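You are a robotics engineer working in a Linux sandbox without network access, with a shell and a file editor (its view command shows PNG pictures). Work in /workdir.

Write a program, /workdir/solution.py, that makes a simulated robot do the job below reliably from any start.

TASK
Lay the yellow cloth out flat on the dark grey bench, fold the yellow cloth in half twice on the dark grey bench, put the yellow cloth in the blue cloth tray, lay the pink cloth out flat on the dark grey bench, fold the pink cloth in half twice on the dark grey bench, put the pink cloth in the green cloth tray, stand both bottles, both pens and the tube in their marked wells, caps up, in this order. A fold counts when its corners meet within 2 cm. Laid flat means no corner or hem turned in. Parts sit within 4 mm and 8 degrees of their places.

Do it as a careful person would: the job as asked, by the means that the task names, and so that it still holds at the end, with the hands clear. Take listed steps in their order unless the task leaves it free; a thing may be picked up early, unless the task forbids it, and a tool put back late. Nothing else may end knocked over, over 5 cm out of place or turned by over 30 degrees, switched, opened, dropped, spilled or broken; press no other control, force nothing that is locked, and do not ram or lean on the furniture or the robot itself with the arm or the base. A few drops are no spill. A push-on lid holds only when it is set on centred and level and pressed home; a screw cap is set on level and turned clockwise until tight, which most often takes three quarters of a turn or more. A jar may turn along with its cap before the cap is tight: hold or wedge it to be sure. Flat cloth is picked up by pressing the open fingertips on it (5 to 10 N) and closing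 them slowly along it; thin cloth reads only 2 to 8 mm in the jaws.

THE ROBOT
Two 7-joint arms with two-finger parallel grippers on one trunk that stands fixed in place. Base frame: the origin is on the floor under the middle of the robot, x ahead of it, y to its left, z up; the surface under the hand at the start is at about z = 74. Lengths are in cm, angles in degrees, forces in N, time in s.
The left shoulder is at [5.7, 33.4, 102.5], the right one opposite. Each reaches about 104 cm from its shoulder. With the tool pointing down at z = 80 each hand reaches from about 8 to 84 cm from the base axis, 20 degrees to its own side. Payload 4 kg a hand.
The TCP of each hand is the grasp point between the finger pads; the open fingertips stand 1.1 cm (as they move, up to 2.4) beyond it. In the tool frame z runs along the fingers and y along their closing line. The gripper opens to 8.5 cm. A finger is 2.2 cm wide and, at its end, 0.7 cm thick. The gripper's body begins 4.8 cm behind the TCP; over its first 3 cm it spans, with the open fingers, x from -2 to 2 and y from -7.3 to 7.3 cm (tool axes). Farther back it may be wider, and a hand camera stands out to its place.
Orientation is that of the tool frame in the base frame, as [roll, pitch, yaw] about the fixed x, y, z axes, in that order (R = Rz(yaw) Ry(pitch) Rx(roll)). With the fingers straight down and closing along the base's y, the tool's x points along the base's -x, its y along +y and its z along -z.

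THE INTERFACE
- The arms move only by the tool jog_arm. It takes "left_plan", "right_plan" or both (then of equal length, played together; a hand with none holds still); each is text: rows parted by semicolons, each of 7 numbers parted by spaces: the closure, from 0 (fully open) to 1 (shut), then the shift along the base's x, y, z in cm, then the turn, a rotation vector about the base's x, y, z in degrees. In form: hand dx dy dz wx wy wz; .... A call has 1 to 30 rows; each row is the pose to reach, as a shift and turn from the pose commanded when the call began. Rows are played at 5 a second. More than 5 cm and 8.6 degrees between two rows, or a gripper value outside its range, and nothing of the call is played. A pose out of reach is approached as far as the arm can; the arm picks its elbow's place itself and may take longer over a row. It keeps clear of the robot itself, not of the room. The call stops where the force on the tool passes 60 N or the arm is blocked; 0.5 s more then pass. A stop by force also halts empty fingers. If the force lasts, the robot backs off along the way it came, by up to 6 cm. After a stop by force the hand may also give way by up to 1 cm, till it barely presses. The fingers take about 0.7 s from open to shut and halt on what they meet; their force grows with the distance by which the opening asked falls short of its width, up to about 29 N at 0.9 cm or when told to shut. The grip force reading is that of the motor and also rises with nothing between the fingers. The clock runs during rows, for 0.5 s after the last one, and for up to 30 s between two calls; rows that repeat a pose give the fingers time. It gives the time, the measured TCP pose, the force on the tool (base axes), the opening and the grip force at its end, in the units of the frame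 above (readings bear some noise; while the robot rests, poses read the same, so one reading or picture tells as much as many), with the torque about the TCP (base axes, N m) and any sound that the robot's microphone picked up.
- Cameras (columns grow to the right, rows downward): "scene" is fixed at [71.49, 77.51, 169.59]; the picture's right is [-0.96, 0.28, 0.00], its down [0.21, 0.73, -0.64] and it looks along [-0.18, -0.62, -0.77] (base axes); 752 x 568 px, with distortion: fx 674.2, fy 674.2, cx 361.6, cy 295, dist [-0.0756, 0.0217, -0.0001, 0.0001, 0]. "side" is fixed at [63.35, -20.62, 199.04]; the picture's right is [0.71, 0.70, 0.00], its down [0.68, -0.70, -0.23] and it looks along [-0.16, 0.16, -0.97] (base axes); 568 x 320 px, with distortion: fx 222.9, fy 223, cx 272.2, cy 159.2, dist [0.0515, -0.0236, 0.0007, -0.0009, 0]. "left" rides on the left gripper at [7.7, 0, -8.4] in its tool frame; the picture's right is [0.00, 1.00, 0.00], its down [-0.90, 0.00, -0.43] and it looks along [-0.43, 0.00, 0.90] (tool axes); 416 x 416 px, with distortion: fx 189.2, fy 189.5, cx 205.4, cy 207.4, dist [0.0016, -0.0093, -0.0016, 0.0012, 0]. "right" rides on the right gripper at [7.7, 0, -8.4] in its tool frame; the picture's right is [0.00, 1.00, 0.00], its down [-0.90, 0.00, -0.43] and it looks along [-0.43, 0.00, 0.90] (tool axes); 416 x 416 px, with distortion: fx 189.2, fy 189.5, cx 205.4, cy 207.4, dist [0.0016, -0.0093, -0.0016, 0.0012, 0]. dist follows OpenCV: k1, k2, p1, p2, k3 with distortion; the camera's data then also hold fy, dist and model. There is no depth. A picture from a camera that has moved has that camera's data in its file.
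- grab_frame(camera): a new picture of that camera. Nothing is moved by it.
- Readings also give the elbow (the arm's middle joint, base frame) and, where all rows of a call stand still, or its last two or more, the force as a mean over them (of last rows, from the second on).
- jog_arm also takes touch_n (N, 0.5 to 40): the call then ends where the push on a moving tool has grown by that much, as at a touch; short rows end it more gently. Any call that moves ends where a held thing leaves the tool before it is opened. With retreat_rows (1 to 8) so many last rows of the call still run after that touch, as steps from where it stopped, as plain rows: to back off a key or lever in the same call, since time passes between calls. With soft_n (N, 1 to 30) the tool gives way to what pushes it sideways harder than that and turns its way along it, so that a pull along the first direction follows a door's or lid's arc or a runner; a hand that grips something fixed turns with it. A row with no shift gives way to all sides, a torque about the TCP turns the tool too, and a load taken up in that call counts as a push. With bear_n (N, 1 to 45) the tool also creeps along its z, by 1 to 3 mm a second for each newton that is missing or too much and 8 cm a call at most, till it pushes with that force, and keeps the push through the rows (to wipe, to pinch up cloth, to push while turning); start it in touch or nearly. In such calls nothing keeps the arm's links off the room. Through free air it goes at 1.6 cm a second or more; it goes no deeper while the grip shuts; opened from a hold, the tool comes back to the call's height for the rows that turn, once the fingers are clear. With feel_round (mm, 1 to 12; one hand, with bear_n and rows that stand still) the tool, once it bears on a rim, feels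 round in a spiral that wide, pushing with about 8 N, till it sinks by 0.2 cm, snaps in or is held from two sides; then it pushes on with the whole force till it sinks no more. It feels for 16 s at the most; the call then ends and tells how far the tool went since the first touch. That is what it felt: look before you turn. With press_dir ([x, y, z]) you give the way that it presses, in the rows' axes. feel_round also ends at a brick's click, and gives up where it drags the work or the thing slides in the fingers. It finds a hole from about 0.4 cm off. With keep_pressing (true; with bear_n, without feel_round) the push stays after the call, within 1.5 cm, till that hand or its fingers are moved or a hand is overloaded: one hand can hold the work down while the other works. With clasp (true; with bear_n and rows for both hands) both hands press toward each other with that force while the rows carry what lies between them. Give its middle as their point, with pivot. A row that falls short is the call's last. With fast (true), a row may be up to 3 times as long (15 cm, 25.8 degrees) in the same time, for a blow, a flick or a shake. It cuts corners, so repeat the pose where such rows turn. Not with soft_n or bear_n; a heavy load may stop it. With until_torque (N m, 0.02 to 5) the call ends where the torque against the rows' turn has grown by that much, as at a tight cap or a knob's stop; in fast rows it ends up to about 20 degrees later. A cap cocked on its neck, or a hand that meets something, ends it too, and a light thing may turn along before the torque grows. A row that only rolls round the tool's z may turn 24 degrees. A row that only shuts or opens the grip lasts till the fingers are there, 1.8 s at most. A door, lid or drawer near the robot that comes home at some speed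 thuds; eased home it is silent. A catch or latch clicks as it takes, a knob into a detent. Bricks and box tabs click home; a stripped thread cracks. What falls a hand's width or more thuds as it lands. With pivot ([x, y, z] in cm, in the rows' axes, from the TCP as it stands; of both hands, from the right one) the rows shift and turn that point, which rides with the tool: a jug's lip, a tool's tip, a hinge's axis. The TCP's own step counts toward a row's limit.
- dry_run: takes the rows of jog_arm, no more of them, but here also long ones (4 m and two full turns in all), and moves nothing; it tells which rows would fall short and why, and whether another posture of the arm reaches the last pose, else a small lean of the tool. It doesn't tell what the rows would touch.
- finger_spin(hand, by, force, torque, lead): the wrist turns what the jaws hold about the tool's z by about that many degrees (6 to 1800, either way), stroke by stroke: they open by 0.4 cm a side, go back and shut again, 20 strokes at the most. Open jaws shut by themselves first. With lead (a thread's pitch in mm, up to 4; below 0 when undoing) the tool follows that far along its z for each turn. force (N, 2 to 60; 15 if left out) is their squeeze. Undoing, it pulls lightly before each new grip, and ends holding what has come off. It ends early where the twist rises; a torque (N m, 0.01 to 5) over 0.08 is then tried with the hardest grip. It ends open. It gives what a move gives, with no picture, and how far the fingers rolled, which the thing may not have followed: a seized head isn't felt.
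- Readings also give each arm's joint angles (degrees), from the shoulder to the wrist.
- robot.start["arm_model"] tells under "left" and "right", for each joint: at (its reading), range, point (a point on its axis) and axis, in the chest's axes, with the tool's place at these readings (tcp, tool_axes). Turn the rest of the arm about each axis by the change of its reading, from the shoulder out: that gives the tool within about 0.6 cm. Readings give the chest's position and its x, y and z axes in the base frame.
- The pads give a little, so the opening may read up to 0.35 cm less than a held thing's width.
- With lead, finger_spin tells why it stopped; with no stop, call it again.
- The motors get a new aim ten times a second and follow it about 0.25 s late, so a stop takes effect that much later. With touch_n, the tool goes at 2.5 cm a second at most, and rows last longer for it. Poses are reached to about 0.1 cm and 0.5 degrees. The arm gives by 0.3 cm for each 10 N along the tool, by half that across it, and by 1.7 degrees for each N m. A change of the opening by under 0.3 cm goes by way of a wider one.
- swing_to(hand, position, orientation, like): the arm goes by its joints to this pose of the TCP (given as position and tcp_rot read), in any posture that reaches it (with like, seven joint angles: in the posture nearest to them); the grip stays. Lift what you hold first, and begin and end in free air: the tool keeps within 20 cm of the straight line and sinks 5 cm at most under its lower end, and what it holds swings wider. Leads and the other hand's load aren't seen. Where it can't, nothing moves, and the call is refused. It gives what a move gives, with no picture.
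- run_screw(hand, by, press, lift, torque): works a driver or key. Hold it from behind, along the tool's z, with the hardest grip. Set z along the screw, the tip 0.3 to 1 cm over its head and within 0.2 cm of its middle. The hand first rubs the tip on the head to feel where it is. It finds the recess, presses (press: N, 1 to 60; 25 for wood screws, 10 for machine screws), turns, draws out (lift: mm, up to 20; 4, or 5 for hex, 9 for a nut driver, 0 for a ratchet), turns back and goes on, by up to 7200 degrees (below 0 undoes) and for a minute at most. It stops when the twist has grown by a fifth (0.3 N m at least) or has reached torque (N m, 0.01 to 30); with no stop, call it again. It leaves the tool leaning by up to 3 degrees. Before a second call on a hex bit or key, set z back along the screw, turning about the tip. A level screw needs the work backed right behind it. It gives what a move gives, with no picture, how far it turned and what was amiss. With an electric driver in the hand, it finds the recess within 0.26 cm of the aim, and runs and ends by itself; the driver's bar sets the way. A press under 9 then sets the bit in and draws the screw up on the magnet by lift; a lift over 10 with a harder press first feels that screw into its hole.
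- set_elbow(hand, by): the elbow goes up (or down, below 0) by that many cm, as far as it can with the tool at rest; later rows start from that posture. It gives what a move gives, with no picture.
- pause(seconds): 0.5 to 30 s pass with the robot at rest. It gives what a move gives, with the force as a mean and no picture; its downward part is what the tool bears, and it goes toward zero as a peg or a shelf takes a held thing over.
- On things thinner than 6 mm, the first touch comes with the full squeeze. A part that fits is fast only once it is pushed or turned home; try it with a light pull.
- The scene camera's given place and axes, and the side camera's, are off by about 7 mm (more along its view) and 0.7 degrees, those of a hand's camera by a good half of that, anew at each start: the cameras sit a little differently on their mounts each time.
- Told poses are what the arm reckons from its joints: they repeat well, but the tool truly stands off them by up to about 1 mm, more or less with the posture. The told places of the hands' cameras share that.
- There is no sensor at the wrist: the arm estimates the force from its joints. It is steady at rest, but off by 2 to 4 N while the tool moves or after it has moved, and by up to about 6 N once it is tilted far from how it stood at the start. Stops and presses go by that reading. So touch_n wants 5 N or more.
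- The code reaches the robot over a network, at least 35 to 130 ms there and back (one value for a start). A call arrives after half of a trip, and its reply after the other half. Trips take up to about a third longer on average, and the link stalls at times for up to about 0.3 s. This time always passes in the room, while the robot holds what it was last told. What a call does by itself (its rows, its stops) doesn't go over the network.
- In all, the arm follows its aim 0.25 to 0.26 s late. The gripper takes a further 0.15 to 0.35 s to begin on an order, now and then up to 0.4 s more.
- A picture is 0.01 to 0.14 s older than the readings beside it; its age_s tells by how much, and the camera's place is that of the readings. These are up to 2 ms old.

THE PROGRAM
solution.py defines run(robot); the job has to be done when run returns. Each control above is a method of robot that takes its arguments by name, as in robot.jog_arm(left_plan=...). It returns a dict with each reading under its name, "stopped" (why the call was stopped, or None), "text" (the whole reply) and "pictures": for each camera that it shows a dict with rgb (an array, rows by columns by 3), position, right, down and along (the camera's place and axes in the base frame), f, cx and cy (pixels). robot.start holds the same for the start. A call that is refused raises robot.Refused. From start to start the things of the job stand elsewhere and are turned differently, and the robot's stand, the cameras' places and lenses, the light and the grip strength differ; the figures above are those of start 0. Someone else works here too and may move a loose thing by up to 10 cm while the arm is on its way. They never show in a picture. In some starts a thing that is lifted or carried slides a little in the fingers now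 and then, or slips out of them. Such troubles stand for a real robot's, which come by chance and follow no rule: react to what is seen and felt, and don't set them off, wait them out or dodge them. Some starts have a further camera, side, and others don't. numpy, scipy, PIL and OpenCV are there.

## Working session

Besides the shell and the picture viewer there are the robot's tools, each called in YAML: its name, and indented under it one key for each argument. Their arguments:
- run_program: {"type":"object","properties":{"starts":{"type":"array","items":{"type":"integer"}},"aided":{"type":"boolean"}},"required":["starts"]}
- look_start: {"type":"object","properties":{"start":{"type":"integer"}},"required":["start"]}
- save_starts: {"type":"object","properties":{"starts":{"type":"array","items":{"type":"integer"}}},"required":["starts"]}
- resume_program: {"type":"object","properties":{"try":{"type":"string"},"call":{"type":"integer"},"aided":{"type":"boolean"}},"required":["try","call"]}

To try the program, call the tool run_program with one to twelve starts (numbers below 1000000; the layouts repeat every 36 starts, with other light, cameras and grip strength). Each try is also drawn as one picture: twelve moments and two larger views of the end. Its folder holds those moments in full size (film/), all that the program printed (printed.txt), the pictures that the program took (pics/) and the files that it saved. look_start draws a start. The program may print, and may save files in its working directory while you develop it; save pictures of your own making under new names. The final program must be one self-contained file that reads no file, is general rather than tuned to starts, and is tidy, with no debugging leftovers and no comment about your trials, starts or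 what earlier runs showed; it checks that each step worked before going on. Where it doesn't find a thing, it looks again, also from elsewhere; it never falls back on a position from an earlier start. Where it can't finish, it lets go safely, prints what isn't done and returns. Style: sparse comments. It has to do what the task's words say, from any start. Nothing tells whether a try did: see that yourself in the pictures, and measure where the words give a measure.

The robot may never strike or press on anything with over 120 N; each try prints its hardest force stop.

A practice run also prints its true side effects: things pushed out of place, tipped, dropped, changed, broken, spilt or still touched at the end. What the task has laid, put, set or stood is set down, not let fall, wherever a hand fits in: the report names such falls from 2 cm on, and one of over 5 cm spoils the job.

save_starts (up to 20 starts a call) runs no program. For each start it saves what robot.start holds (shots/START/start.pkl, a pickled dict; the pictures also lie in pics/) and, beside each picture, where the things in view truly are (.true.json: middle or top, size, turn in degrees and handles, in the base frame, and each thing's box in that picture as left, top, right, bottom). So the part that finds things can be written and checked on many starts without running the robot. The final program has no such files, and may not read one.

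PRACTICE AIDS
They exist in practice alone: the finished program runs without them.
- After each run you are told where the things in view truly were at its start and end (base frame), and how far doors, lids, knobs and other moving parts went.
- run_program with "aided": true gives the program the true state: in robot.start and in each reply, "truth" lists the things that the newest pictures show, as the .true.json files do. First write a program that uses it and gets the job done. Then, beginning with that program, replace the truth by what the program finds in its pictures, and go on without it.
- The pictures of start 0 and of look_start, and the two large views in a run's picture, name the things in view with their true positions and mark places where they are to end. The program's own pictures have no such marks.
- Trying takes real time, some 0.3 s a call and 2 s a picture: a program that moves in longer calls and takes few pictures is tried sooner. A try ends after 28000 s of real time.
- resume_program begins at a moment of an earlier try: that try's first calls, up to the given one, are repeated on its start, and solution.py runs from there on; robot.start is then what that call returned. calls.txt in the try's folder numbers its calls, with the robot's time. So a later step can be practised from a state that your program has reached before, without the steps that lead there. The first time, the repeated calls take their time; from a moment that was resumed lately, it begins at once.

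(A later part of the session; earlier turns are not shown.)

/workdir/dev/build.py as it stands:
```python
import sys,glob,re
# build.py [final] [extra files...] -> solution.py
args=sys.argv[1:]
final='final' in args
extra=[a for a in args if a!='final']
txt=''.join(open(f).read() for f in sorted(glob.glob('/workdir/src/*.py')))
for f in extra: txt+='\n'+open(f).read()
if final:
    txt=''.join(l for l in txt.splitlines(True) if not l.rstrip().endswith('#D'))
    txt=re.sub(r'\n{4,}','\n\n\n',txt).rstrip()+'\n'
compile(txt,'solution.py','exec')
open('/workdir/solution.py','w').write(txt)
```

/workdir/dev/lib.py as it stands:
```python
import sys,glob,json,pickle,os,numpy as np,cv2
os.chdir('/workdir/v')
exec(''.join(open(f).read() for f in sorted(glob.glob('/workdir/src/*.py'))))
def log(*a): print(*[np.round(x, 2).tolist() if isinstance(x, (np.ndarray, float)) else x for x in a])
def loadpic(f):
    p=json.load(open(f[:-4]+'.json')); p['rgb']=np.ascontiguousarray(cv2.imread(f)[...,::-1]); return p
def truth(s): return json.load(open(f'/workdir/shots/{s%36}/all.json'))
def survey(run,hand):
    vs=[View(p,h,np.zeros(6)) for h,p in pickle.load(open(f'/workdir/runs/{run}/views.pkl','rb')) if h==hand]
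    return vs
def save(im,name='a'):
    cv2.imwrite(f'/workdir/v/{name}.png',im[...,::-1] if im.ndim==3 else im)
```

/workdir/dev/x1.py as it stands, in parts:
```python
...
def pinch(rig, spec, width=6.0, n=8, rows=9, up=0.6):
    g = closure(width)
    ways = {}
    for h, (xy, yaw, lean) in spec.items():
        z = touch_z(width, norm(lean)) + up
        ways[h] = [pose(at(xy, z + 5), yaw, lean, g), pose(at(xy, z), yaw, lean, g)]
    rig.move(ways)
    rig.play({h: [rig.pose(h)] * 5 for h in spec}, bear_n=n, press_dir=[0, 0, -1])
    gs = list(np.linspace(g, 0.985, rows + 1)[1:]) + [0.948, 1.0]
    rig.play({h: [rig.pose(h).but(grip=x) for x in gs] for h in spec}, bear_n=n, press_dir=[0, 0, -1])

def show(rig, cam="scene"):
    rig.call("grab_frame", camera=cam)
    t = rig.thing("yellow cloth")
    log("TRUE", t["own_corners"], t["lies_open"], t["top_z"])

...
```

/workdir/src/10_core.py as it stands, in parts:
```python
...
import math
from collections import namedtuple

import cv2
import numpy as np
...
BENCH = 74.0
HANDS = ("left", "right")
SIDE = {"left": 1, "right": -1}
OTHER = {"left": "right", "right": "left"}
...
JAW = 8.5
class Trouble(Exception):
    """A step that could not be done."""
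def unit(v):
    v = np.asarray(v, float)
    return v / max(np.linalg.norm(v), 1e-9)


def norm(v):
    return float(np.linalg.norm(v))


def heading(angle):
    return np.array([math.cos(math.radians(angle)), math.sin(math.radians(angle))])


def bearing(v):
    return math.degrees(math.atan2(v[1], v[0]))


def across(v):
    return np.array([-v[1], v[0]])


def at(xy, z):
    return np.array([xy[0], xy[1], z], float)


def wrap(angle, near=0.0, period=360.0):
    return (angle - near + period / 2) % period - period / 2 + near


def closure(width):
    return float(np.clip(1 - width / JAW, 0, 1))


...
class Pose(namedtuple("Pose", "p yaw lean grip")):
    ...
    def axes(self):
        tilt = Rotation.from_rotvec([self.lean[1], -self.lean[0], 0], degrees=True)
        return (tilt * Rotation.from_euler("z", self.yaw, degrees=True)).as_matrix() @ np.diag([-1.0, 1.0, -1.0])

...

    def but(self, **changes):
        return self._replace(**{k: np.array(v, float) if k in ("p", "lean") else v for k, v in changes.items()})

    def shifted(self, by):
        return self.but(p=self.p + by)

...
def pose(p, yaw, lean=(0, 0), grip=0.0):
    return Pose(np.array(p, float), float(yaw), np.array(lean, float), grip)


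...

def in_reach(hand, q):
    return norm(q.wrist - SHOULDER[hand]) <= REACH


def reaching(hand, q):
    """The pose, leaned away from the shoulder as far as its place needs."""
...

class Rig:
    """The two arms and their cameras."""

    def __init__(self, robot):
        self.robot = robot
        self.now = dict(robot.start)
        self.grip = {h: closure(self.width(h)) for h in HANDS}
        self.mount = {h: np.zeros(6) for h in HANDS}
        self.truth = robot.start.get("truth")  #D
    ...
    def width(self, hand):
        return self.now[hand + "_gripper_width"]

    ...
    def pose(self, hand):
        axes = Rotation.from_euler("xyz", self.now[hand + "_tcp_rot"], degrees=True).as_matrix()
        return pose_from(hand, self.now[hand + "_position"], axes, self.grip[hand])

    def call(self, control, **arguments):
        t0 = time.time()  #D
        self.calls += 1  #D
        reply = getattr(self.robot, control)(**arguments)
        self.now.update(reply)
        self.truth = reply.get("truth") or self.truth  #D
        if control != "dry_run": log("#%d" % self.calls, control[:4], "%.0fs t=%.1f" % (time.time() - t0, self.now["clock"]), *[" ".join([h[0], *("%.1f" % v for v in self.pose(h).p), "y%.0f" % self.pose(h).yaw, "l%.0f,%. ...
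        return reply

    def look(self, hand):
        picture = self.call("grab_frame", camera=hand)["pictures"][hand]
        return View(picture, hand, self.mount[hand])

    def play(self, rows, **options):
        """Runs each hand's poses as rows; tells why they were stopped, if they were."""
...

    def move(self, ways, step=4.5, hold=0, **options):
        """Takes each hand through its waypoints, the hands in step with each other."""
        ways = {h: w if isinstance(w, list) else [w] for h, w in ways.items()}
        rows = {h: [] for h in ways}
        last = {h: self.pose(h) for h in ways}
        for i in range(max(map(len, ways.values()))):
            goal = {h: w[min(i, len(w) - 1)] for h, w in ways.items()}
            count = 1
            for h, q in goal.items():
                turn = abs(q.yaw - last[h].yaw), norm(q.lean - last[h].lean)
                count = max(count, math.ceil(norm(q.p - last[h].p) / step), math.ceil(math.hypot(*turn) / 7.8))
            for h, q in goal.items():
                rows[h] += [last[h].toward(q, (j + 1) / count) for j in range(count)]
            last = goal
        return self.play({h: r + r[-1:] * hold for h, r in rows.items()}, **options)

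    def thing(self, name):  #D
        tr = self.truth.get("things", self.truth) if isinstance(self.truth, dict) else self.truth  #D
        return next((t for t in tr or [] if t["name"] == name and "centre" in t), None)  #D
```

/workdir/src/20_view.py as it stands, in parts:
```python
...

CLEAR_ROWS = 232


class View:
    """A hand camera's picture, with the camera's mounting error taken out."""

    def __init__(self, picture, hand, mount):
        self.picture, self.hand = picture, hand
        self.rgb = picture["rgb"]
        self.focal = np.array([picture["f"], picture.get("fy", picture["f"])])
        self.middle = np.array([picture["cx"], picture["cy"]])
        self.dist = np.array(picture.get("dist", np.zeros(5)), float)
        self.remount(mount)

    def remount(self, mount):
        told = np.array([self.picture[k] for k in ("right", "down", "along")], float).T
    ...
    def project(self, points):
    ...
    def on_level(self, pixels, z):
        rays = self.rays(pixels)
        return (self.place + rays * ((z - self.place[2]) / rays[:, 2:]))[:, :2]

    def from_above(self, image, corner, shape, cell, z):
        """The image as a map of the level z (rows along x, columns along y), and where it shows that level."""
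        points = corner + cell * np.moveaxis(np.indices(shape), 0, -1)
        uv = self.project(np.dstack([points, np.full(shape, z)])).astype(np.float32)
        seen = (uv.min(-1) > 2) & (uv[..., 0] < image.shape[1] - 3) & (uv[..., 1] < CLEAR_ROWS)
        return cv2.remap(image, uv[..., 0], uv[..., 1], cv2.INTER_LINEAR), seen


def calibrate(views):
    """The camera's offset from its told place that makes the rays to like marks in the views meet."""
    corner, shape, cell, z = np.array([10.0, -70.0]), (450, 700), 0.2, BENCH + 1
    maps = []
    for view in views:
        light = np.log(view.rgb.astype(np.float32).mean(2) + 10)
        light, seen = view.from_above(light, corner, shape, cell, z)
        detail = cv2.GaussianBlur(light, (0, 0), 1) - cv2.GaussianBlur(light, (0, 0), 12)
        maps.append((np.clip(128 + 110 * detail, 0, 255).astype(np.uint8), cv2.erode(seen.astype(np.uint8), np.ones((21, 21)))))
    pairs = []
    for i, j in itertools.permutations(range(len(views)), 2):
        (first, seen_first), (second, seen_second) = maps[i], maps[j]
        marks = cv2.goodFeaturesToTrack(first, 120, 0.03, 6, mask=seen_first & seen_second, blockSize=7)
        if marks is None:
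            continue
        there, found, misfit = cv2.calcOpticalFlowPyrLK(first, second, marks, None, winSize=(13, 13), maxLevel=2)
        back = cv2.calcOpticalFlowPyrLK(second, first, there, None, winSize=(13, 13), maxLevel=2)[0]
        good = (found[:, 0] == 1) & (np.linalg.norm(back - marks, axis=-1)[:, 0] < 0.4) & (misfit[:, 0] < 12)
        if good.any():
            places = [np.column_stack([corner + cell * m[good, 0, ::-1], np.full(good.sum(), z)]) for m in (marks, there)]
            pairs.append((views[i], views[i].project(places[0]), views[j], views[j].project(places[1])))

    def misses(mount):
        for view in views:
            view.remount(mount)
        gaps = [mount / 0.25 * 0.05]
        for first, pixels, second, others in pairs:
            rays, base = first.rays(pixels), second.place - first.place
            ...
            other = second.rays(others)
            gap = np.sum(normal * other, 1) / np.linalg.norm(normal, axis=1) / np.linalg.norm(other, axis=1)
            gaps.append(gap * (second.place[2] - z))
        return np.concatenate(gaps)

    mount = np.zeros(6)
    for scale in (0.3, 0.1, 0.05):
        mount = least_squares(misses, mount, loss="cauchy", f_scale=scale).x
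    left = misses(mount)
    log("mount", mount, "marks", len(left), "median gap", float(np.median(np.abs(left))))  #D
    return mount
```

View /workdir/v/a.png

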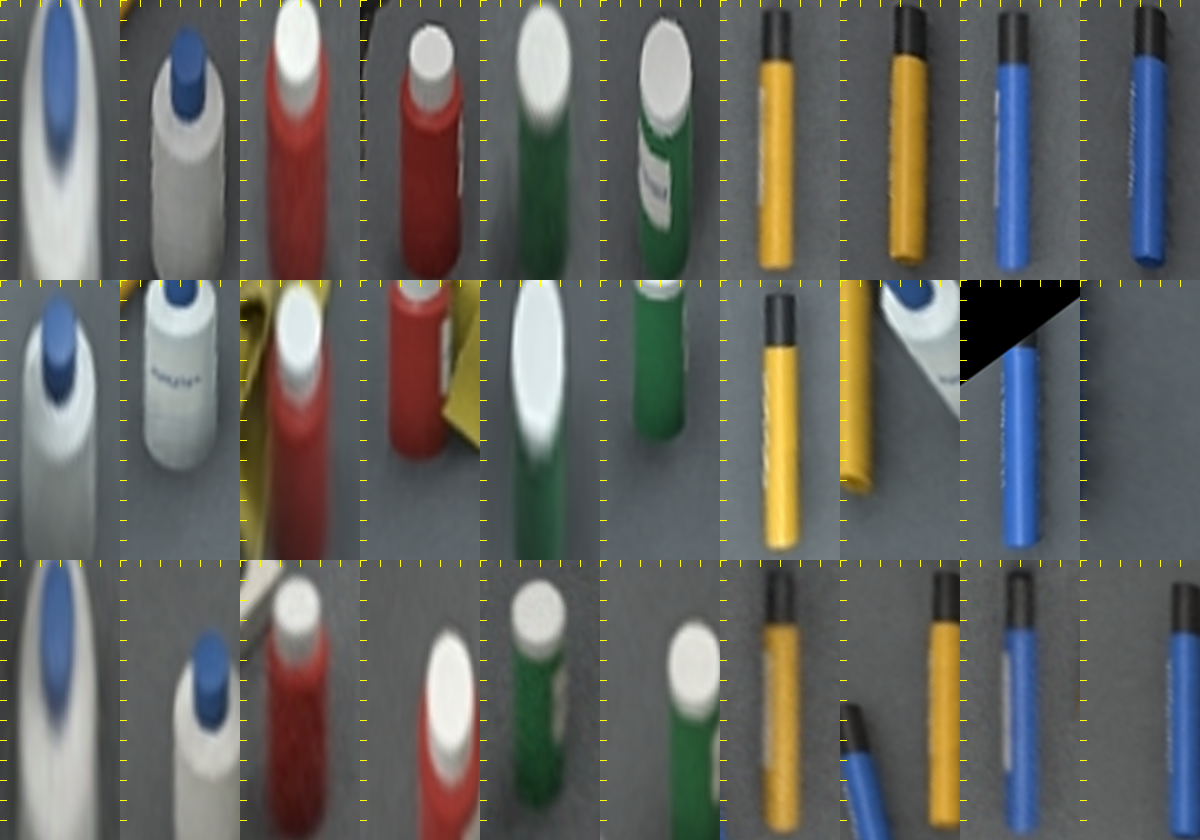

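```bash
cd /workdir; python3 - <<'EOF'
import re
s=open('src/20_view.py').read()
s=s.replace('''CLEAR_ROWS = 232
''','''CLEAR_ROWS = 232
MAP_CORNER, MAP_SHAPE, CELL = np.array([12.0, -66.0]), (470, 660), 0.2
# Hue range and least saturation, once the bench is made neutral grey.
COLOURS = {
    "yellow": (41, 60, 0.42), "pink": (-26, -2, 0.24), "red": (-4, 14, 0.42), "orange": (27, 46, 0.45),
    "green": (105, 165, 0.27), "blue": (200, 232, 0.36),
}
''')
s=s.replace('''        self.remount(mount)

    def remount''','''        self.shades = {}
        self.remount(mount)

    def remount''')
s=s.replace('''    def from_above(self, image, corner, shape, cell, z):
        """The image as a map of the level z (rows along x, columns along y), and where it shows that level."""
        points = corner + cell * np.moveaxis(np.indices(shape), 0, -1)
        uv = self.project(np.dstack([points, np.full(shape, z)])).astype(np.float32)
        seen = (uv.min(-1) > 2) & (uv[..., 0] < image.shape[1] - 3) & (uv[..., 1] < CLEAR_ROWS)
        return cv2.remap(image, uv[..., 0], uv[..., 1], cv2.INTER_LINEAR), seen
''','''    def from_above(self, image, z):
        """The image as a map of the level z (rows along x, columns along y), and where it shows that level."""
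        points = MAP_CORNER + CELL * np.moveaxis(np.indices(MAP_SHAPE), 0, -1)
        uv = self.project(np.dstack([points, np.full(MAP_SHAPE, z)])).astype(np.float32)
        seen = (uv.min(-1) > 2) & (uv[..., 0] < image.shape[1] - 3) & (uv[..., 1] < CLEAR_ROWS)
        return cv2.remap(image, uv[..., 0], uv[..., 1], cv2.INTER_LINEAR), seen

    @cached_property
    def hsv(self):
        """Hue, saturation and brightness, with the bench as neutral grey of brightness 1."""
        rgb = cv2.GaussianBlur(self.rgb.astype(np.float32), (0, 0), 0.6)
        pixels = np.argwhere(np.ones((CLEAR_ROWS // 4, rgb.shape[1] // 4))) * 4
        places, samples = self.on_level(pixels[:, ::-1], BENCH), rgb[pixels[:, 0], pixels[:, 1]]
        dull = np.ptp(samples, axis=1) < 0.33 * samples.max(1)
        central = dull & (np.abs(places - [58, 0]) < [26, 38]).all(1)
        samples = samples[central if central.sum() > 300 else dull]
        low, high = np.percentile(samples.sum(1), [20, 50])
        grey = samples[(samples.sum(1) >= low) & (samples.sum(1) <= high)].mean(0)
        return cv2.cvtColor(rgb / grey, cv2.COLOR_RGB2HSV)

    def shade(self, colour):
        """From 1 where a pixel has the colour to -1 where it has not."""
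        if colour not in self.shades:
            hue, saturation, light = np.moveaxis(self.hsv, -1, 0)
            if colour == "white":
                fit = np.minimum((light - 1.55) / 0.3, (0.3 - saturation) / 0.1)
            elif colour == "black":
                fit = np.minimum((0.72 - light) / 0.15, (0.45 - saturation) / 0.1)
            else:
                low, high, least = COLOURS[colour]
                inside = (high - low) / 2 - np.abs(wrap(hue - (low + high) / 2))
                fit = np.minimum(np.minimum(inside / 2, (saturation - least) / 0.12), (light - 0.3) / 0.1)
            self.shades[colour] = np.clip(fit, -1, 1).astype(np.float32)
        return self.shades[colour]


def blend(views, images, z):
    """Mean map of the level z over the views that show each place; -1 where none does."""
    maps = [view.from_above(image, z) for view, image in zip(views, images)]
    count = sum(seen.astype(np.float32) for _, seen in maps)
    return np.where(count > 0, sum(image * seen for image, seen in maps) / np.maximum(count, 1), -1), count > 0


def blobs(mask):
    """The mask's connected pieces, largest first."""
    count, labels, stats, _ = cv2.connectedComponentsWithStats(mask.astype(np.uint8))
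    return (labels == i for i in sorted(range(1, count), key=lambda i: -stats[i, cv2.CC_STAT_AREA]))


def outline(mask):
    contours = cv2.findContours(mask.astype(np.uint8), cv2.RETR_EXTERNAL, cv2.CHAIN_APPROX_NONE)[0]
    return max(contours, key=len)[:, 0, ::-1]
''')
s=s.replace("    corner, shape, cell, z = np.array([10.0, -70.0]), (450, 700), 0.2, BENCH + 1\n","    z = BENCH + 1\n")
s=s.replace("view.from_above(light, corner, shape, cell, z)","view.from_above(light, z)")
s=s.replace("corner + cell * m[good, 0, ::-1]","MAP_CORNER + CELL * m[good, 0, ::-1]")
s=s.replace('''    left = misses(mount)
''','''    for view in views:
        view.remount(mount)
    left = misses(mount)  #D
''')
open('src/20_view.py','w').write(s)
s=open('src/10_core.py').read()
s=s.replace("from collections import namedtuple\n","from collections import namedtuple\nfrom functools import cached_property\n")
s=s.replace('''    def but(self''','''    def spheres(self):
        """Rough shape of the hand and wrist: middles and radii."""
        half = JAW * (1 - self.grip) / 2
        finger = [(0.55, half + 0.4, 1.2, 0.75), (-0.55, half + 0.4, 1.2, 0.75), (0, half + 0.7, -0.8, 1.2),
                  (0, half + 1.3, -3.4, 1.6), (0, 2.8 + half * 0.55, -6.8, 2.2)]
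        shape = np.array([(x, side * y, z, r) for x, y, z, r in finger for side in (1, -1)] + [
            (0, 0, -10.5, 4.2), (7.7, 0, -9.7, 2.8), (5, 0, -14, 2), (-4.5, 0, -15, 2.6), (0, 0, -17, 4.8),
            (0, 0, -23, 6.3), (0, 0, -30, 7)])
        return np.column_stack([self.p + shape[:, :3] @ self.axes.T, shape[:, 3]])

    def but(self''')
s=s.replace('''def in_reach(hand, q):''','''def gap(first, second):
    """Least distance between two sets of spheres."""
    if not len(first) or not len(second):
        return math.inf
    return float((np.linalg.norm(first[:, None, :3] - second[:, :3], axis=-1) - first[:, 3:] - second[:, 3]).min())


def in_reach(hand, q):''')
open('src/10_core.py','w').write(s)
EOF
cat > src/30_shape.py <<'EOF'

# ---------------------------------------------------------------- cloth outlines

CLOTH = 28.0
Tip = namedtuple("Tip", "xy inward fill")


class Patch:
    """A cloth's outline on the bench."""

    def __init__(self, views, colour, z=BENCH + 0.2):
        shade, seen = blend(views, [v.shade(colour) for v in views], z)
        mask = cv2.morphologyEx((shade > 0).astype(np.uint8), cv2.MORPH_CLOSE, np.ones((3, 3)))
        mask = next(blobs(cv2.morphologyEx(mask, cv2.MORPH_OPEN, np.ones((2, 2)), anchor=(0, 0)) & mask), None)
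        if mask is None or mask.sum() * CELL ** 2 < 60:
            raise Trouble(f"the {colour} cloth is not in view")
        self.cells = outline(mask)
        self.mask = cv2.fillPoly(np.zeros(MAP_SHAPE, np.uint8), [self.cells[:, ::-1].copy()], 1)
        self.rim = MAP_CORNER + CELL * self.cells
        self.area = float(self.mask.sum()) * CELL ** 2
        self.middle = MAP_CORNER + CELL * np.argwhere(self.mask).mean(0)
        self.whole = not (cv2.dilate(self.mask, np.ones((5, 5))) > seen).any()
        light = blend(views, [np.log(v.hsv[..., 2] + 0.05) for v in views], z)[0].astype(np.float32)
        slope = np.hypot(*np.gradient(cv2.GaussianBlur(light, (0, 0), 1.2))) / CELL
        self.creases = slope * cv2.erode(self.mask, np.ones((7, 7)))

    def sample(self, image, points):
        cells = np.clip(np.round((np.asarray(points) - MAP_CORNER) / CELL).astype(int), 0, np.array(MAP_SHAPE) - 1)
        return image[cells[..., 0], cells[..., 1]]

    def roughness(self, xy, radius=3.0):
        offsets = np.argwhere(np.ones((13, 13))) / 6 - 1
        return float(self.sample(self.creases, xy + radius * offsets[np.hypot(*offsets.T) <= 1]).mean())

    @cached_property
    def tips(self):
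        """For each rim point: the way inward, and the share of a disc round it that is cloth (a corner has 0.25)."""
        offsets = np.moveaxis(np.indices((41, 41)), 0, -1) - 20.0
        disc = (np.linalg.norm(offsets, axis=-1) <= 20).astype(np.float32)
        sums = [cv2.filter2D(self.mask.astype(np.float32), -1, (disc * k).astype(np.float32))[tuple(self.cells.T)]
                for k in (1 / disc.sum(), offsets[..., 0], offsets[..., 1])]
        return [Tip(xy, unit([x, y]), float(fill)) for xy, fill, x, y in zip(self.rim, *sums)]

    @cached_property
    def points(self):
        """Indices of the rim points that stick out."""
        fill = np.array([t.fill for t in self.tips])
        least = np.min([np.roll(fill, k) for k in range(-10, 11)], axis=0)
        found = []
        for i in np.flatnonzero((fill == least) & (fill < 0.44)):
            if all(norm(self.rim[i] - self.rim[j]) > 1 for j in found):
                found.append(int(i))
        return found

    def between(self, i, j):
        return self.rim[np.arange(i, i + (j - i) % len(self.rim) + 1) % len(self.rim)]

    @cached_property
    def quad(self):
        """Corners of the four straight lines that fit the rim best."""
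        box = cv2.boxPoints(cv2.minAreaRect(self.rim.astype(np.float32))).astype(float)
        for _ in range(2):
            lines = []
            for a, b in zip(box, np.roll(box, -1, 0)):
                along, normal = unit(b - a), across(unit(b - a))
                t, off = (self.rim - a) @ along, (self.rim - a) @ normal
                near = self.rim[(t > 2) & (t < norm(b - a) - 2) & (np.abs(off) < 2.5)]
                if len(near) > 10:
                    fit = cv2.fitLine(near.astype(np.float32), cv2.DIST_L1, 0, 0.01, 0.01)[:, 0].astype(float)
                    normal, a = across(fit[:2]), fit[2:]
                lines.append((normal, normal @ a))
            pairs = [(lines[k - 1], lines[k]) for k in range(4)]
            if min(abs(across(p[0]) @ q[0]) for p, q in pairs) < 0.7:
                break
            box = np.array([np.linalg.solve([p[0], q[0]], [p[1], q[1]]) for p, q in pairs])
        return box

    @cached_property
    def sides(self):
        return np.linalg.norm(np.roll(self.quad, -1, 0) - self.quad, axis=1)

    @cached_property
    def dent(self):
        """How far the rim and its four straight lines part at most."""
        border = np.concatenate([np.linspace(a, b, 100) for a, b in zip(self.quad, np.roll(self.quad, -1, 0))])
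        apart = np.linalg.norm(border[:, None] - self.rim, axis=-1)
        return float(max(apart.min(0).max(), apart.min(1).max()))

    @property
    def flat(self):
        return self.whole and self.sides.min() > CLOTH - 1.0 and self.dent < 1.0

    def hems(self):
        """Pairs of corners with a whole straight edge between them, and how far that edge strays."""
        for i, j in itertools.permutations(self.points, 2):
            a, b = self.tips[i], self.tips[j]
            length = norm(b.xy - a.xy)
            if CLOTH - 2.8 < length < CLOTH + 1.5 and max(abs(t.fill - 0.26) for t in (a, b)) < 0.075:
                stray = float(np.abs((self.between(i, j) - a.xy) @ across(unit(b.xy - a.xy))).max())
                if stray < 2.5:
                    yield a, b, stray + abs(length - CLOTH + 0.4)

EOF
cat > dev/t3.py <<'EOF'
exec(open('/workdir/dev/lib.py').read())
rows=[]
for s in (0,3,7,12,18,22):
    T=truth(s); vs=survey(f'034_start{s}','left'); calibrate(vs); vr=survey(f'034_start{s}','right'); calibrate(vr)
    V=vs[1:]+vr[1:]
    im=np.zeros(MAP_SHAPE+(3,),np.uint8)
    for c,col,z in (('yellow',(255,255,0),75),('pink',(255,150,200),75),('green',(0,200,0),76.5),('blue',(0,80,255),76.5),('red',(255,0,0),78),('white',(255,255,255),77)):
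        sh,seen=blend(V,[v.shade(c) for v in V],z)
        im[sh>0]=col
    im[~seen]=60
    for c in ('yellow','pink'):
        t=time.time(); P=Patch(V,c,75)
        for i in P.points: cv2.circle(im,tuple(int(x) for x in P.cells[i][::-1]),3,(255,0,0),-1)
        for k in T[c+' cloth']['own_corners']: cv2.circle(im,tuple(int(x) for x in ((np.array(k[:2])-MAP_CORNER)/CELL)[::-1]),5,(0,255,255),1)
        print(s,c,round(P.area),P.whole,[round(P.tips[i].fill,2) for i in P.points],round(time.time()-t,2))
    rows.append(cv2.resize(im[::-1,::-1],None,fx=.75,fy=.75,interpolation=cv2.INTER_AREA))
save(np.vstack([np.hstack(rows[:3]),np.hstack(rows[3:])]))
EOF
python3 dev/t3.py | grep -v mount
```

```text
0 yellow 218 True [0.32, 0.28, 0.25, 0.4, 0.44, 0.32] 0.35
0 pink 219 True [0.37, 0.42, 0.38, 0.26, 0.32, 0.44, 0.35] 0.34
3 yellow 204 True [0.28, 0.27, 0.37, 0.44, 0.34, 0.33] 0.36
3 pink 220 True [0.38, 0.34, 0.34, 0.26, 0.42, 0.34] 0.35
7 yellow 180 True [0.36, 0.41, 0.42, 0.29, 0.4, 0.43, 0.27, 0.28] 0.36
7 pink 206 True [0.39, 0.32, 0.24, 0.34, 0.32] 0.35
12 yellow 217 True [0.33, 0.31, 0.35, 0.33, 0.42, 0.4, 0.35] 0.36
12 pink 208 True [0.34, 0.44, 0.36, 0.28, 0.32, 0.33] 0.35
18 yellow 198 True [0.32, 0.39, 0.36, 0.37, 0.3, 0.42, 0.44, 0.33] 0.35
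18 pink 213 True [0.38, 0.35, 0.3, 0.32, 0.34] 0.35
22 yellow 251 True [0.28, 0.39, 0.28, 0.28, 0.34, 0.35] 0.35
22 pink 192 True [0.31, 0.43, 0.36, 0.38, 0.25, 0.33] 0.36
```

View /workdir/v/a.png

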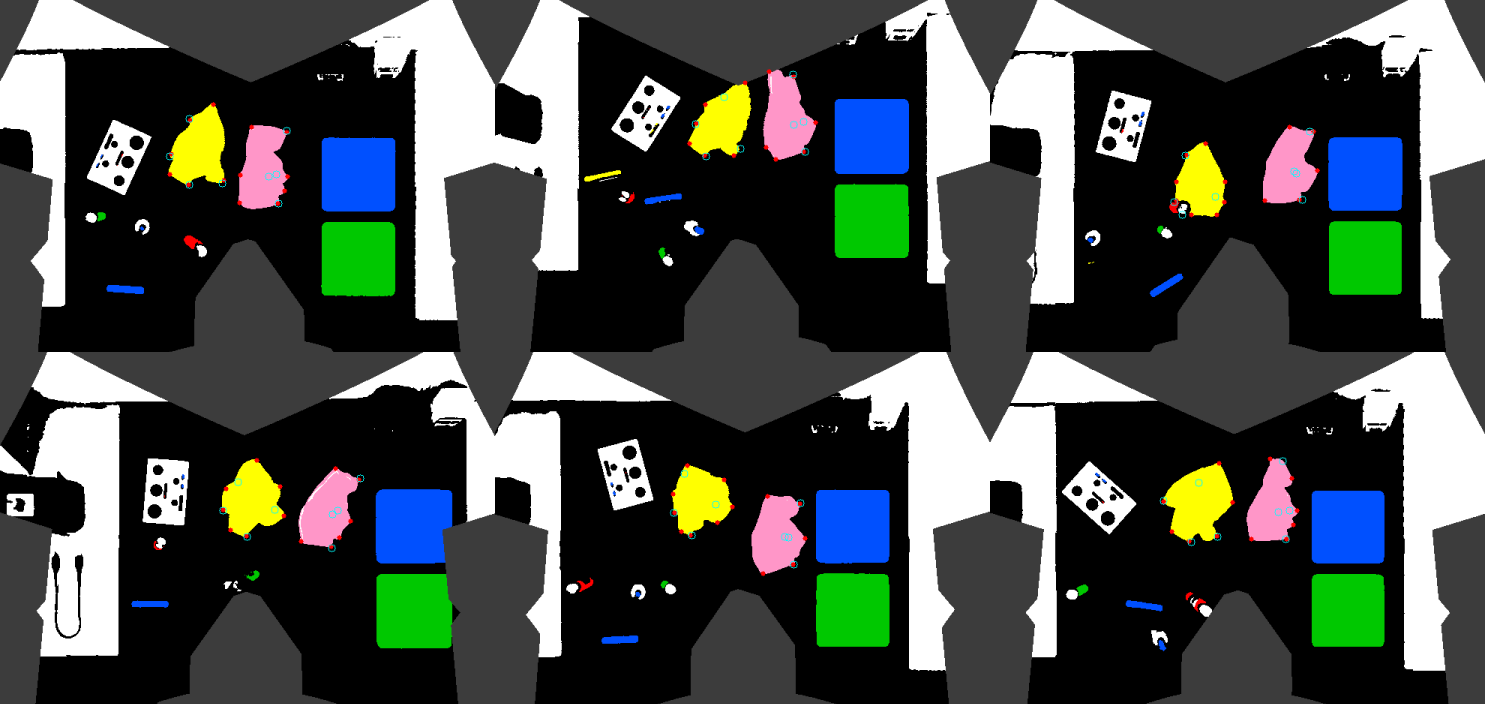

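```bash
cd /workdir; cat > src/40_cloth.py <<'EOF'

# ---------------------------------------------------------------- cloth handling

PINCH = 6.0
YAWS = (-12, 258)
HIGH = BENCH + 13
Spot = namedtuple("Spot", "xy closings")


def tip_length(width):
    return float(np.interp(width, [0, 3.2, 5, 6, JAW], [2.57, 2.5, 2.25, 2.05, 1.2]))


def touching(xy, yaw, lean, width, level=BENCH):
    """The pose whose fingertips just touch the level at xy."""
    angle = math.radians(norm(lean))
    tip = tip_length(width)
    z = level + tip * math.cos(angle) + 1.1 * math.sin(angle)
    return pose(at(xy - tip * math.sin(angle) * unit(lean), z), yaw, lean, closure(width))


def yaw_range(hand):
    return sorted(SIDE[hand] * y for y in YAWS)


def yaws_for(hand, closing):
    low, high = yaw_range(hand)
    return np.arange(low + (bearing(closing) - 90 - low) % 180, high, 180)


class Cloths:
    """Flattening and folding in the free part of the bench beside the trays."""

    def __init__(self, rig, near, line, obstacles):
        self.rig, self.near, self.line, self.obstacles = rig, near, line, obstacles
        self.centre = np.array([near + 18, line])

    def observe(self, colour, hands=HANDS, around=None, z=BENCH + 0.2):
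        around = self.centre if around is None else around
        for attempt in range(4):
            shift = np.array([(0, 0), (0, 0), (14, 0), (-8, 8)][attempt])
            goals = {}
            for h in hands:
                yaw = self.rig.pose(h).yaw if attempt == 0 else 180 * SIDE[h]
                offset = [0, 12.5 * SIDE[h]] if len(hands) == 2 else [0, 9 * SIDE[h]]
                goals[h] = reaching(h, pose(at(around + shift + offset, BENCH + 33), yaw))
            self.rig.travel(goals)
            try:
                patch = Patch([self.rig.look(h) for h in hands], colour, z)
            except Trouble:
                continue
            self.report(patch, colour)  #D
            if patch.whole or attempt == 3:
                return patch
            around = patch.middle if attempt < 2 else around
        raise Trouble(f"the {colour} cloth was not found")

    def report(self, patch, colour):  #D
        t = self.rig.thing(colour + " cloth")  #D
        c = np.array(t["own_corners"]) if t else np.zeros((4, 3))  #D
        log("SEEN", colour, "area %.0f" % patch.area, "sides", patch.sides, "dent", patch.dent, "whole", patch.whole, "flat", patch.flat, "TRUE open", t and t["lies_open"], "top", t and t["top_z"], "sides", np.linalg.norm(c - np.roll(c, -1, 0), axis=1), c.tolist())  #D
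        pickle.dump((self.rig.calls, colour, patch.rim, c), open("seen.pkl", "ab"))  #D

    def pinch_options(self, hand, spot):
        """Ways to put the open fingertips on a spot, with what each costs."""
        options = []
        for rank, closing in enumerate(spot.closings):
            for yaw in yaws_for(hand, closing):
                for lean in (0, 8, -8, 16, -16, 24, -24, 32, -32):
                    q = touching(spot.xy, yaw, lean * across(closing), PINCH)
                    if in_reach(hand, q) and in_reach(hand, q.shifted([0, 0, 5])) and gap(q.spheres(), self.obstacles) > 0.7:
                        cost = rank + abs(lean) / 14 + abs(yaw - 146 * SIDE[hand]) / 110
                        options.append((cost, q))
        return sorted(options, key=lambda option: option[0])

    def pair_plan(self, spots, held=()):
        """The cheapest poses for both hands that stay clear of each other, also once their line is turned across the bench."""
        turn = wrap(90 - bearing(spots["left"].xy - spots["right"].xy))
        options = {h: self.pinch_options(h, spots[h]) for h in HANDS if h not in held}
        for h in held:
            q = self.rig.pose(h)
            options[h] = [(abs(twist) / 60, q.but(yaw=q.yaw + twist)) for twist in range(-120, 121, 30)
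                          if yaw_range(h)[0] <= q.yaw + twist <= yaw_range(h)[1]]
        pairs = [(a + b, {"left": p, "right": q}) for a, p in options["left"] for b, q in options["right"]]
        for cost, plan in sorted(pairs, key=lambda pair: pair[0]):
            if abs(turn) < 115 and all(gap(*(q.spheres() for q in self.turned(plan, part * turn).values())) > 0.8 for part in (0, 0.5, 1)):
                return cost + abs(turn) / 90, plan
        return math.inf, None

    @staticmethod
    def turned(poses, angle, middle=None):
        """The hands turned as one about their middle, and moved to another."""
        own = np.mean([q.p for q in poses.values()], axis=0)
        spin = Rotation.from_euler("z", angle, degrees=True).as_matrix()
        return {h: q.but(p=(own if middle is None else middle) + spin @ ((q.p - own) * [1, 1, 0]), lean=spin[:2, :2] @ q.lean,
                         yaw=float(np.clip(q.yaw + angle, *yaw_range(h)))) for h, q in poses.items()}

    def pinch(self, plan, pile=0.0):
        """Presses the open fingertips on the cloth and draws them shut; tells which hands hold it."""
        rig = self.rig
        rig.travel({h: reaching(h, q.but(p=at(q.p, HIGH))) for h, q in plan.items()})
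        rig.move({h: [q.shifted([0, 0, 4]), q.shifted([0, 0, 0.7 + pile])] for h, q in plan.items()})
        press = {"bear_n": 8, "press_dir": [0, 0, -1]}
        rig.play({h: [rig.pose(h)] * int(6 + 3 * pile) for h in plan}, **press)
        grips = [*np.linspace(closure(PINCH), 0.985, 10)[1:], 0.948, 1.0]
        rig.play({h: [rig.pose(h).but(grip=g) for g in grips] for h in plan}, **press)
        weak = [h for h in plan if self.holds(h) and rig.now[h + "_grip_force"] < 14]
        if weak:
            rig.play({h: [rig.pose(h).but(grip=g) for g in (0.948, 1.0, 1.0)] for h in weak})
        return [h for h in plan if self.holds(h)]

    def holds(self, hand):
        return self.rig.grip[hand] > 0.9 and self.rig.width(hand) > 0.06

    def carry(self, ways, step=3.0, **options):
        """Moves hands that hold the cloth; tells whether they all still do."""
        stopped = self.rig.move({h: [reaching(h, q) for q in way] for h, way in ways.items()}, step=step, **options)
        return not stopped and all(self.holds(h) for h in ways)

    def drop(self, hands):
        """Lowers what the hands hold, lets go and rises."""
        rig = self.rig
        low = {h: rig.pose(h).but(p=at(rig.pose(h).p, BENCH + 6)) for h in hands if self.holds(h) and rig.pose(h).p[2] > BENCH + 8}
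        if low:
            rig.move({h: reaching(h, q) for h, q in low.items()})
        rig.play({h: [rig.pose(h).but(grip=closure(4))] * 2 for h in hands})
        rig.move({h: reaching(h, rig.pose(h).but(p=at(rig.pose(h).p, max(HIGH, rig.pose(h).p[2])))) for h in hands})

    def trail(self, hand, patch, start, end):
        """Lifts the cloth by one hand and lays it down from start to end, so that a corner trails."""
        tips = [patch.tips[i] for i in patch.points] or patch.tips[::20]
        choices = [(cost + 12 * tip.fill + 12 * patch.roughness(spot.xy), q) for tip in tips
                   for spot in [self.spot_at(tip)] for cost, q in self.pinch_options(hand, spot)[:1]]
        if not choices:
            raise Trouble("the cloth is out of reach")
        plan = min(choices, key=lambda choice: choice[0] + np.random.uniform(0, 0.5))[1]
        self.rig.travel({OTHER[hand]: resting(OTHER[hand])})
        laid = False
        if self.pinch({hand: plan}, pile=1.0):
            q = self.rig.pose(hand).but(lean=(0, 0))
            inside = np.clip(patch.middle, [self.near + 4, self.line - 10], [200, self.line + 8])
            way = [q.but(p=at(patch.middle, BENCH + 16)), q.but(p=at(inside, BENCH + 37))]
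            way += [q.but(p=at(start, BENCH + 37)), q.but(p=at(end, BENCH + 6.5))]
            laid = self.carry({hand: way}, step=3.5)
        self.drop([hand])
        return laid

    @staticmethod
    def spot_at(tip):
        """Where and how to pinch at a rim point: a sharp tip stays clear of the jaws, a plain edge is pinched along itself."""
        turns = [heading(bearing(tip.inward) + a) for a in (0, 25, -25, 90, 65, -65)]
        if tip.fill < 0.38:
            return Spot(tip.xy + 4.9 * tip.inward, turns[:4])
        return Spot(tip.xy + 2.0 * tip.inward, turns[3:])

    def lay(self, patch, careful):
        """Hangs the cloth between both hands, draws it taut and lays it down along x; gives that way, or 0 if it slipped."""
        rig = self.rig
        poses = {h: rig.pose(h) for h in HANDS}
        middle = (poses["left"].p + poses["right"].p)[:2] / 2
        span = (poses["left"].p - poses["right"].p)[:2]
        turn = wrap(90 - bearing(span))
        bulk = float((patch.middle - middle) @ across(unit(span)))
        way = 1 if bulk > 0 else -1
        top = BENCH + (27.5 if careful else 32)
        start = at(self.centre - [way * (21 if careful else 19), 0], top)
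        peeled = at(middle + 0.8 * bulk * across(unit(span)), BENCH + 14)
        stages = [self.turned(poses, 0, peeled)]
        parts = np.linspace(0, 1, 2 + int(abs(turn) / 25))[1:]
        stages += [self.turned(poses, part * turn, at(peeled + part * (start - peeled), peeled[2] + part ** 0.5 * (top - peeled[2]))) for part in parts]
        if not self.carry({h: [stage[h] for stage in stages] for h in HANDS}, step=3.5):
            return 0
        room = (CLOTH - 2 if careful else 35) - norm(span)
        rig.move({h: rig.pose(h).shifted([0, SIDE[h] * max(room, 1) / 2, 0]) for h in HANDS}, step=0.5, touch_n=5)
        half = min(norm(rig.pose("left").p - rig.pose("right").p) / 2 - 0.25, 15.5)
        log("lay careful", careful, "way", way, "turn", turn, "span", norm(span), "taut", norm(rig.pose("left").p - rig.pose("right").p))  #D
        path = [(0, top), (1.25 * (top - BENCH - 6), BENCH + 6), (34.5, BENCH + 6)] if careful else [(0, top), (26, BENCH + 6.5), (31, BENCH + 6.5)]
        ways = {h: [stages[-1][h].but(p=[start[0] + way * d, self.line + SIDE[h] * half, z]) for d, z in path] for h in HANDS}
        if not careful:
            return way * self.carry(ways)
        for h in HANDS:
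            ways[h][-1] = ways[h][-1].but(lean=(0, 0))
            ways[h].append(ways[h][-1].shifted([-3.5 * way, 0, -3.1]))
        if not self.carry(ways):
            return 0
        press = {"bear_n": 5, "press_dir": [0, 0, -1]}
        rig.play({h: [rig.pose(h)] * 3 for h in HANDS}, **press)
        rig.play({h: [rig.pose(h).shifted([5.5 * way * part, 0, 0]).but(grip=1 - part * (1 - closure(PINCH))) for part in np.linspace(0, 1, 9)[1:]] for h in HANDS}, **press)
        rig.move({h: reaching(h, rig.pose(h).shifted([0, 0, 6])) for h in HANDS})
        return way

    def best_pair(self, candidates):
        """The plan for the cheapest of (cost, spot, spot) that the hands can do."""
        best = math.inf, None
        for cost, a, b in sorted(candidates, key=lambda c: c[0])[:12]:
            for spots in ({"left": a, "right": b}, {"left": b, "right": a}):
                if cost < best[0]:
                    effort, plan = self.pair_plan(spots)
                    if cost + effort / 2 < best[0]:
                        best = cost + effort / 2, (plan, spots)
        return best[1] or (None, None)

    def hem_plan(self, patch, trailing):
        candidates = []
        for a, b, stray in patch.hems():
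            along = unit(b.xy - a.xy)
            inward = across(along) * np.sign(across(along) @ (patch.middle - a.xy))
            spots = [Spot(t.xy + 3.9 * inward + 1.8 * side * along, [inward]) for t, side in ((a, 1), (b, -1))]
            rough = sum(patch.roughness(s.xy) for s in spots)
            if inward @ trailing < 0.5:
                candidates.append((stray + 15 * rough + 1.5 * inward @ trailing, *spots))
        return self.best_pair(candidates)[0]

    def flatten(self, colour, trailing):
        """Lays the cloth down by its best two corners, again and again, till its outline is the full square."""
        rig = self.rig
        for round_ in range(12):
            patch = self.observe(colour)
            if patch.flat:
                return patch
            plan = self.hem_plan(patch, trailing)
            careful, keeper = plan is not None, None
            if not careful:
                tips = [patch.tips[i] for i in patch.points]
                first = max(tips or patch.tips, key=lambda t: t.xy @ trailing - 25 * t.fill)
                anchor = self.spot_at(first)
                candidates = []
                for tip in tips + patch.tips[::12]:
                    spot = self.spot_at(tip)
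                    apart = norm(tip.xy - first.xy)
                    if norm(spot.xy - anchor.xy) > 13:
                        cost = 14 * tip.fill + 15 * patch.roughness(spot.xy) + max(0, 21 - apart, apart - 30) * 0.4
                        candidates.append((cost + 0.08 * (first.xy - tip.xy) @ trailing + np.random.uniform(0, 0.4), anchor, spot))
                plan, spots = self.best_pair(candidates)
                keeper = plan and next(h for h in HANDS if spots[h] is anchor)
            log("ROUND", round_, "careful", careful, "keeper", keeper, plan and [q.p for q in plan.values()])  #D
            if plan is None:
                self.trail("left", patch, (self.near + 10, self.line - 13), (self.near + 10, self.line + 16))
                trailing = np.array([0, -1])
                continue
            way = self.lay(patch, careful) if len(self.pinch(plan, pile=0 if careful else 0.5)) == 2 else 0
            if way and not careful:
                way = self.regrip(colour, keeper, np.array([-way, 0])) or way
            trailing = np.array([-way, 0]) if way else trailing
            if any(rig.grip[h] > 0.9 for h in HANDS):
                self.drop(HANDS)
        raise Trouble(f"the {colour} cloth would not lie flat")

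    def regrip(self, colour, keeper, trailing):
        """While one hand keeps its corner, the other takes the one that trails farthest, which is its neighbour."""
        rig, free = self.rig, OTHER[keeper]
        self.drop([free])
        held = rig.pose(keeper).p[:2]
        goal = pose(at(self.centre + [0, 8 * SIDE[free]] + 5 * trailing, BENCH + 33), rig.pose(free).yaw)
        while gap(goal.spheres(), rig.pose(keeper).spheres()) < 2:
            goal = goal.shifted([0, 2 * SIDE[free], 0])
        rig.travel({free: reaching(free, goal)})
        patch = Patch([rig.look(free)], colour)
        self.report(patch, colour)  #D
        if self.hem_plan(patch, trailing) is not None or not patch.points:
            return 0
        tip = max((patch.tips[i] for i in patch.points), key=lambda t: t.xy @ trailing - 25 * t.fill)
        plan = self.pair_plan({keeper: Spot(held, []), free: self.spot_at(tip)}, held=[keeper])[1]
        log("REGRIP", keeper, tip.xy, tip.fill, plan and [q.p for q in plan.values()])  #D
        if plan is None:
            return 0
        rig.move({keeper: plan[keeper]})
        return self.lay(patch, False) if self.pinch({free: plan[free]}, pile=0.5) else 0

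EOF
python3 - <<'EOF'
s=open('/workdir/src/10_core.py').read()
s=s.replace('''class Rig:''','''def resting(hand):
    return pose([38, 36 * SIDE[hand], BENCH + 30], 150 * SIDE[hand])


class Rig:''')
s=s.replace('''    def move(self, ways, step=4.5, hold=0, **options):
        """Takes each hand through its waypoints, the hands in step with each other."""
        ways''','''    def rows_for(self, ways, step):
        ways''')
s=s.replace('''            last = goal
        return self.play({h: r + r[-1:] * hold for h, r in rows.items()}, **options)
''','''            last = goal
        return rows

    def move(self, ways, step=4.5, hold=0, **options):
        """Takes each hand through its waypoints, the hands in step with each other."""
        return self.play({h: r + r[-1:] * hold for h, r in self.rows_for(ways, step).items()}, **options)

    def travel(self, goals):
        """Goes through free air, round the other hand if it is in the way."""
        here = {h: self.pose(h) for h in HANDS}

        def route(spread, rise):
            ways = {}
            for h, goal in goals.items():
                z = max(here[h].p[2], goal.p[2], BENCH + rise)
                wide = [q.but(p=at(q.p + [0, spread * SIDE[h], 0], z)) for q in (here[h], goal)]
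                ways[h] = [reaching(h, q) for q in wide] + [goal] if spread else [goal]
            return ways

        def clearance(ways):
            rows = self.rows_for(ways, 4.5)
            count = len(next(iter(rows.values())))
            return min(gap(*(rows.get(h, [here[h]] * count)[i].spheres() for h in HANDS)) for i in range(count))

        routes = [route(spread, rise) for spread, rise in ((0, 0), (4, 0), (9, 0), (15, 0), (15, 30))]
        ways = next((r for r in routes if clearance(r) > 0.5), None) or max(routes, key=clearance)
        for attempt in range(3):
            stopped = self.move(ways)
            if not stopped:
                return
            ways = route(6 * (attempt + 1), 20)
        raise Trouble(f"an arm could not get to its place: {stopped}")
''')
open('/workdir/src/10_core.py','w').write(s)
EOF
cat > src/80_job.py <<'EOF'

# ---------------------------------------------------------------- the job

def survey(rig):
    """Looks over the bench with both hands and calibrates their cameras on the way."""
    views = [View(rig.robot.start["pictures"][h], h, rig.mount[h]) for h in HANDS if h in rig.robot.start["pictures"]]
    for x, y, yaw, lean in ((42, 14, 60, 0), (57, 22, 160, 20), (44, 36, 235, 0)):
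        rig.travel({h: reaching(h, pose([x, y * SIDE[h], BENCH + 32], yaw * SIDE[h], (lean, 0))) for h in HANDS})
        views += [rig.look(h) for h in HANDS]
    for h in HANDS:
        rig.mount[h] = calibrate([v for v in views if v.hand == h])
    pickle.dump([(v.hand, v.picture) for v in views], open("views.pkl", "wb"))  #D
    return views


def find_tray(views, colour):
    """Corners of the tray's rim."""
    shade = blend(views, [v.shade(colour) for v in views], BENCH + 2.5)[0]
    for mask in itertools.islice(blobs(shade > 0), 4):
        box = cv2.minAreaRect((MAP_CORNER + CELL * outline(mask)).astype(np.float32))
        if 18 < min(box[1]) and max(box[1]) < 22.5:
            return cv2.boxPoints(box).astype(float)
    raise Trouble(f"the {colour} tray was not found")

EOF
cat > dev/x3.py <<'EOF'
def run(robot):
    np.random.seed(0)
    rig = Rig(robot)
    views = survey(rig)
    trays = np.concatenate([find_tray(views, c) for c in ("blue", "green")])
    near, line = max(28, trays[:, 0].min()), trays[:, 1].max() + 17.5
    obs = []
    for n in ("alcohol bottle", "cleaner bottle", "swab tube"):
        t = rig.thing(n)
        if t: obs += [[*t["centre"][:2], z, 1.8] for z in (76, 79, 82)]
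    log("zone", near, line)
    c = Cloths(rig, near, line, np.array(obs))
    c.trail("left", Patch(views, "yellow", 75), (near + 10, line - 13), (near + 10, line + 16))
    c.trail("right", Patch(views, "pink", 75), (near + 46, line + 8), (near + 46, line - 12))
    try:
        c.flatten("yellow", np.array([0, -1]))
        print("flat at", rig.calls)
    except Trouble as e:
        print(e)
EOF
python3 dev/build.py dev/x3.py
```

```text
(no output)
```

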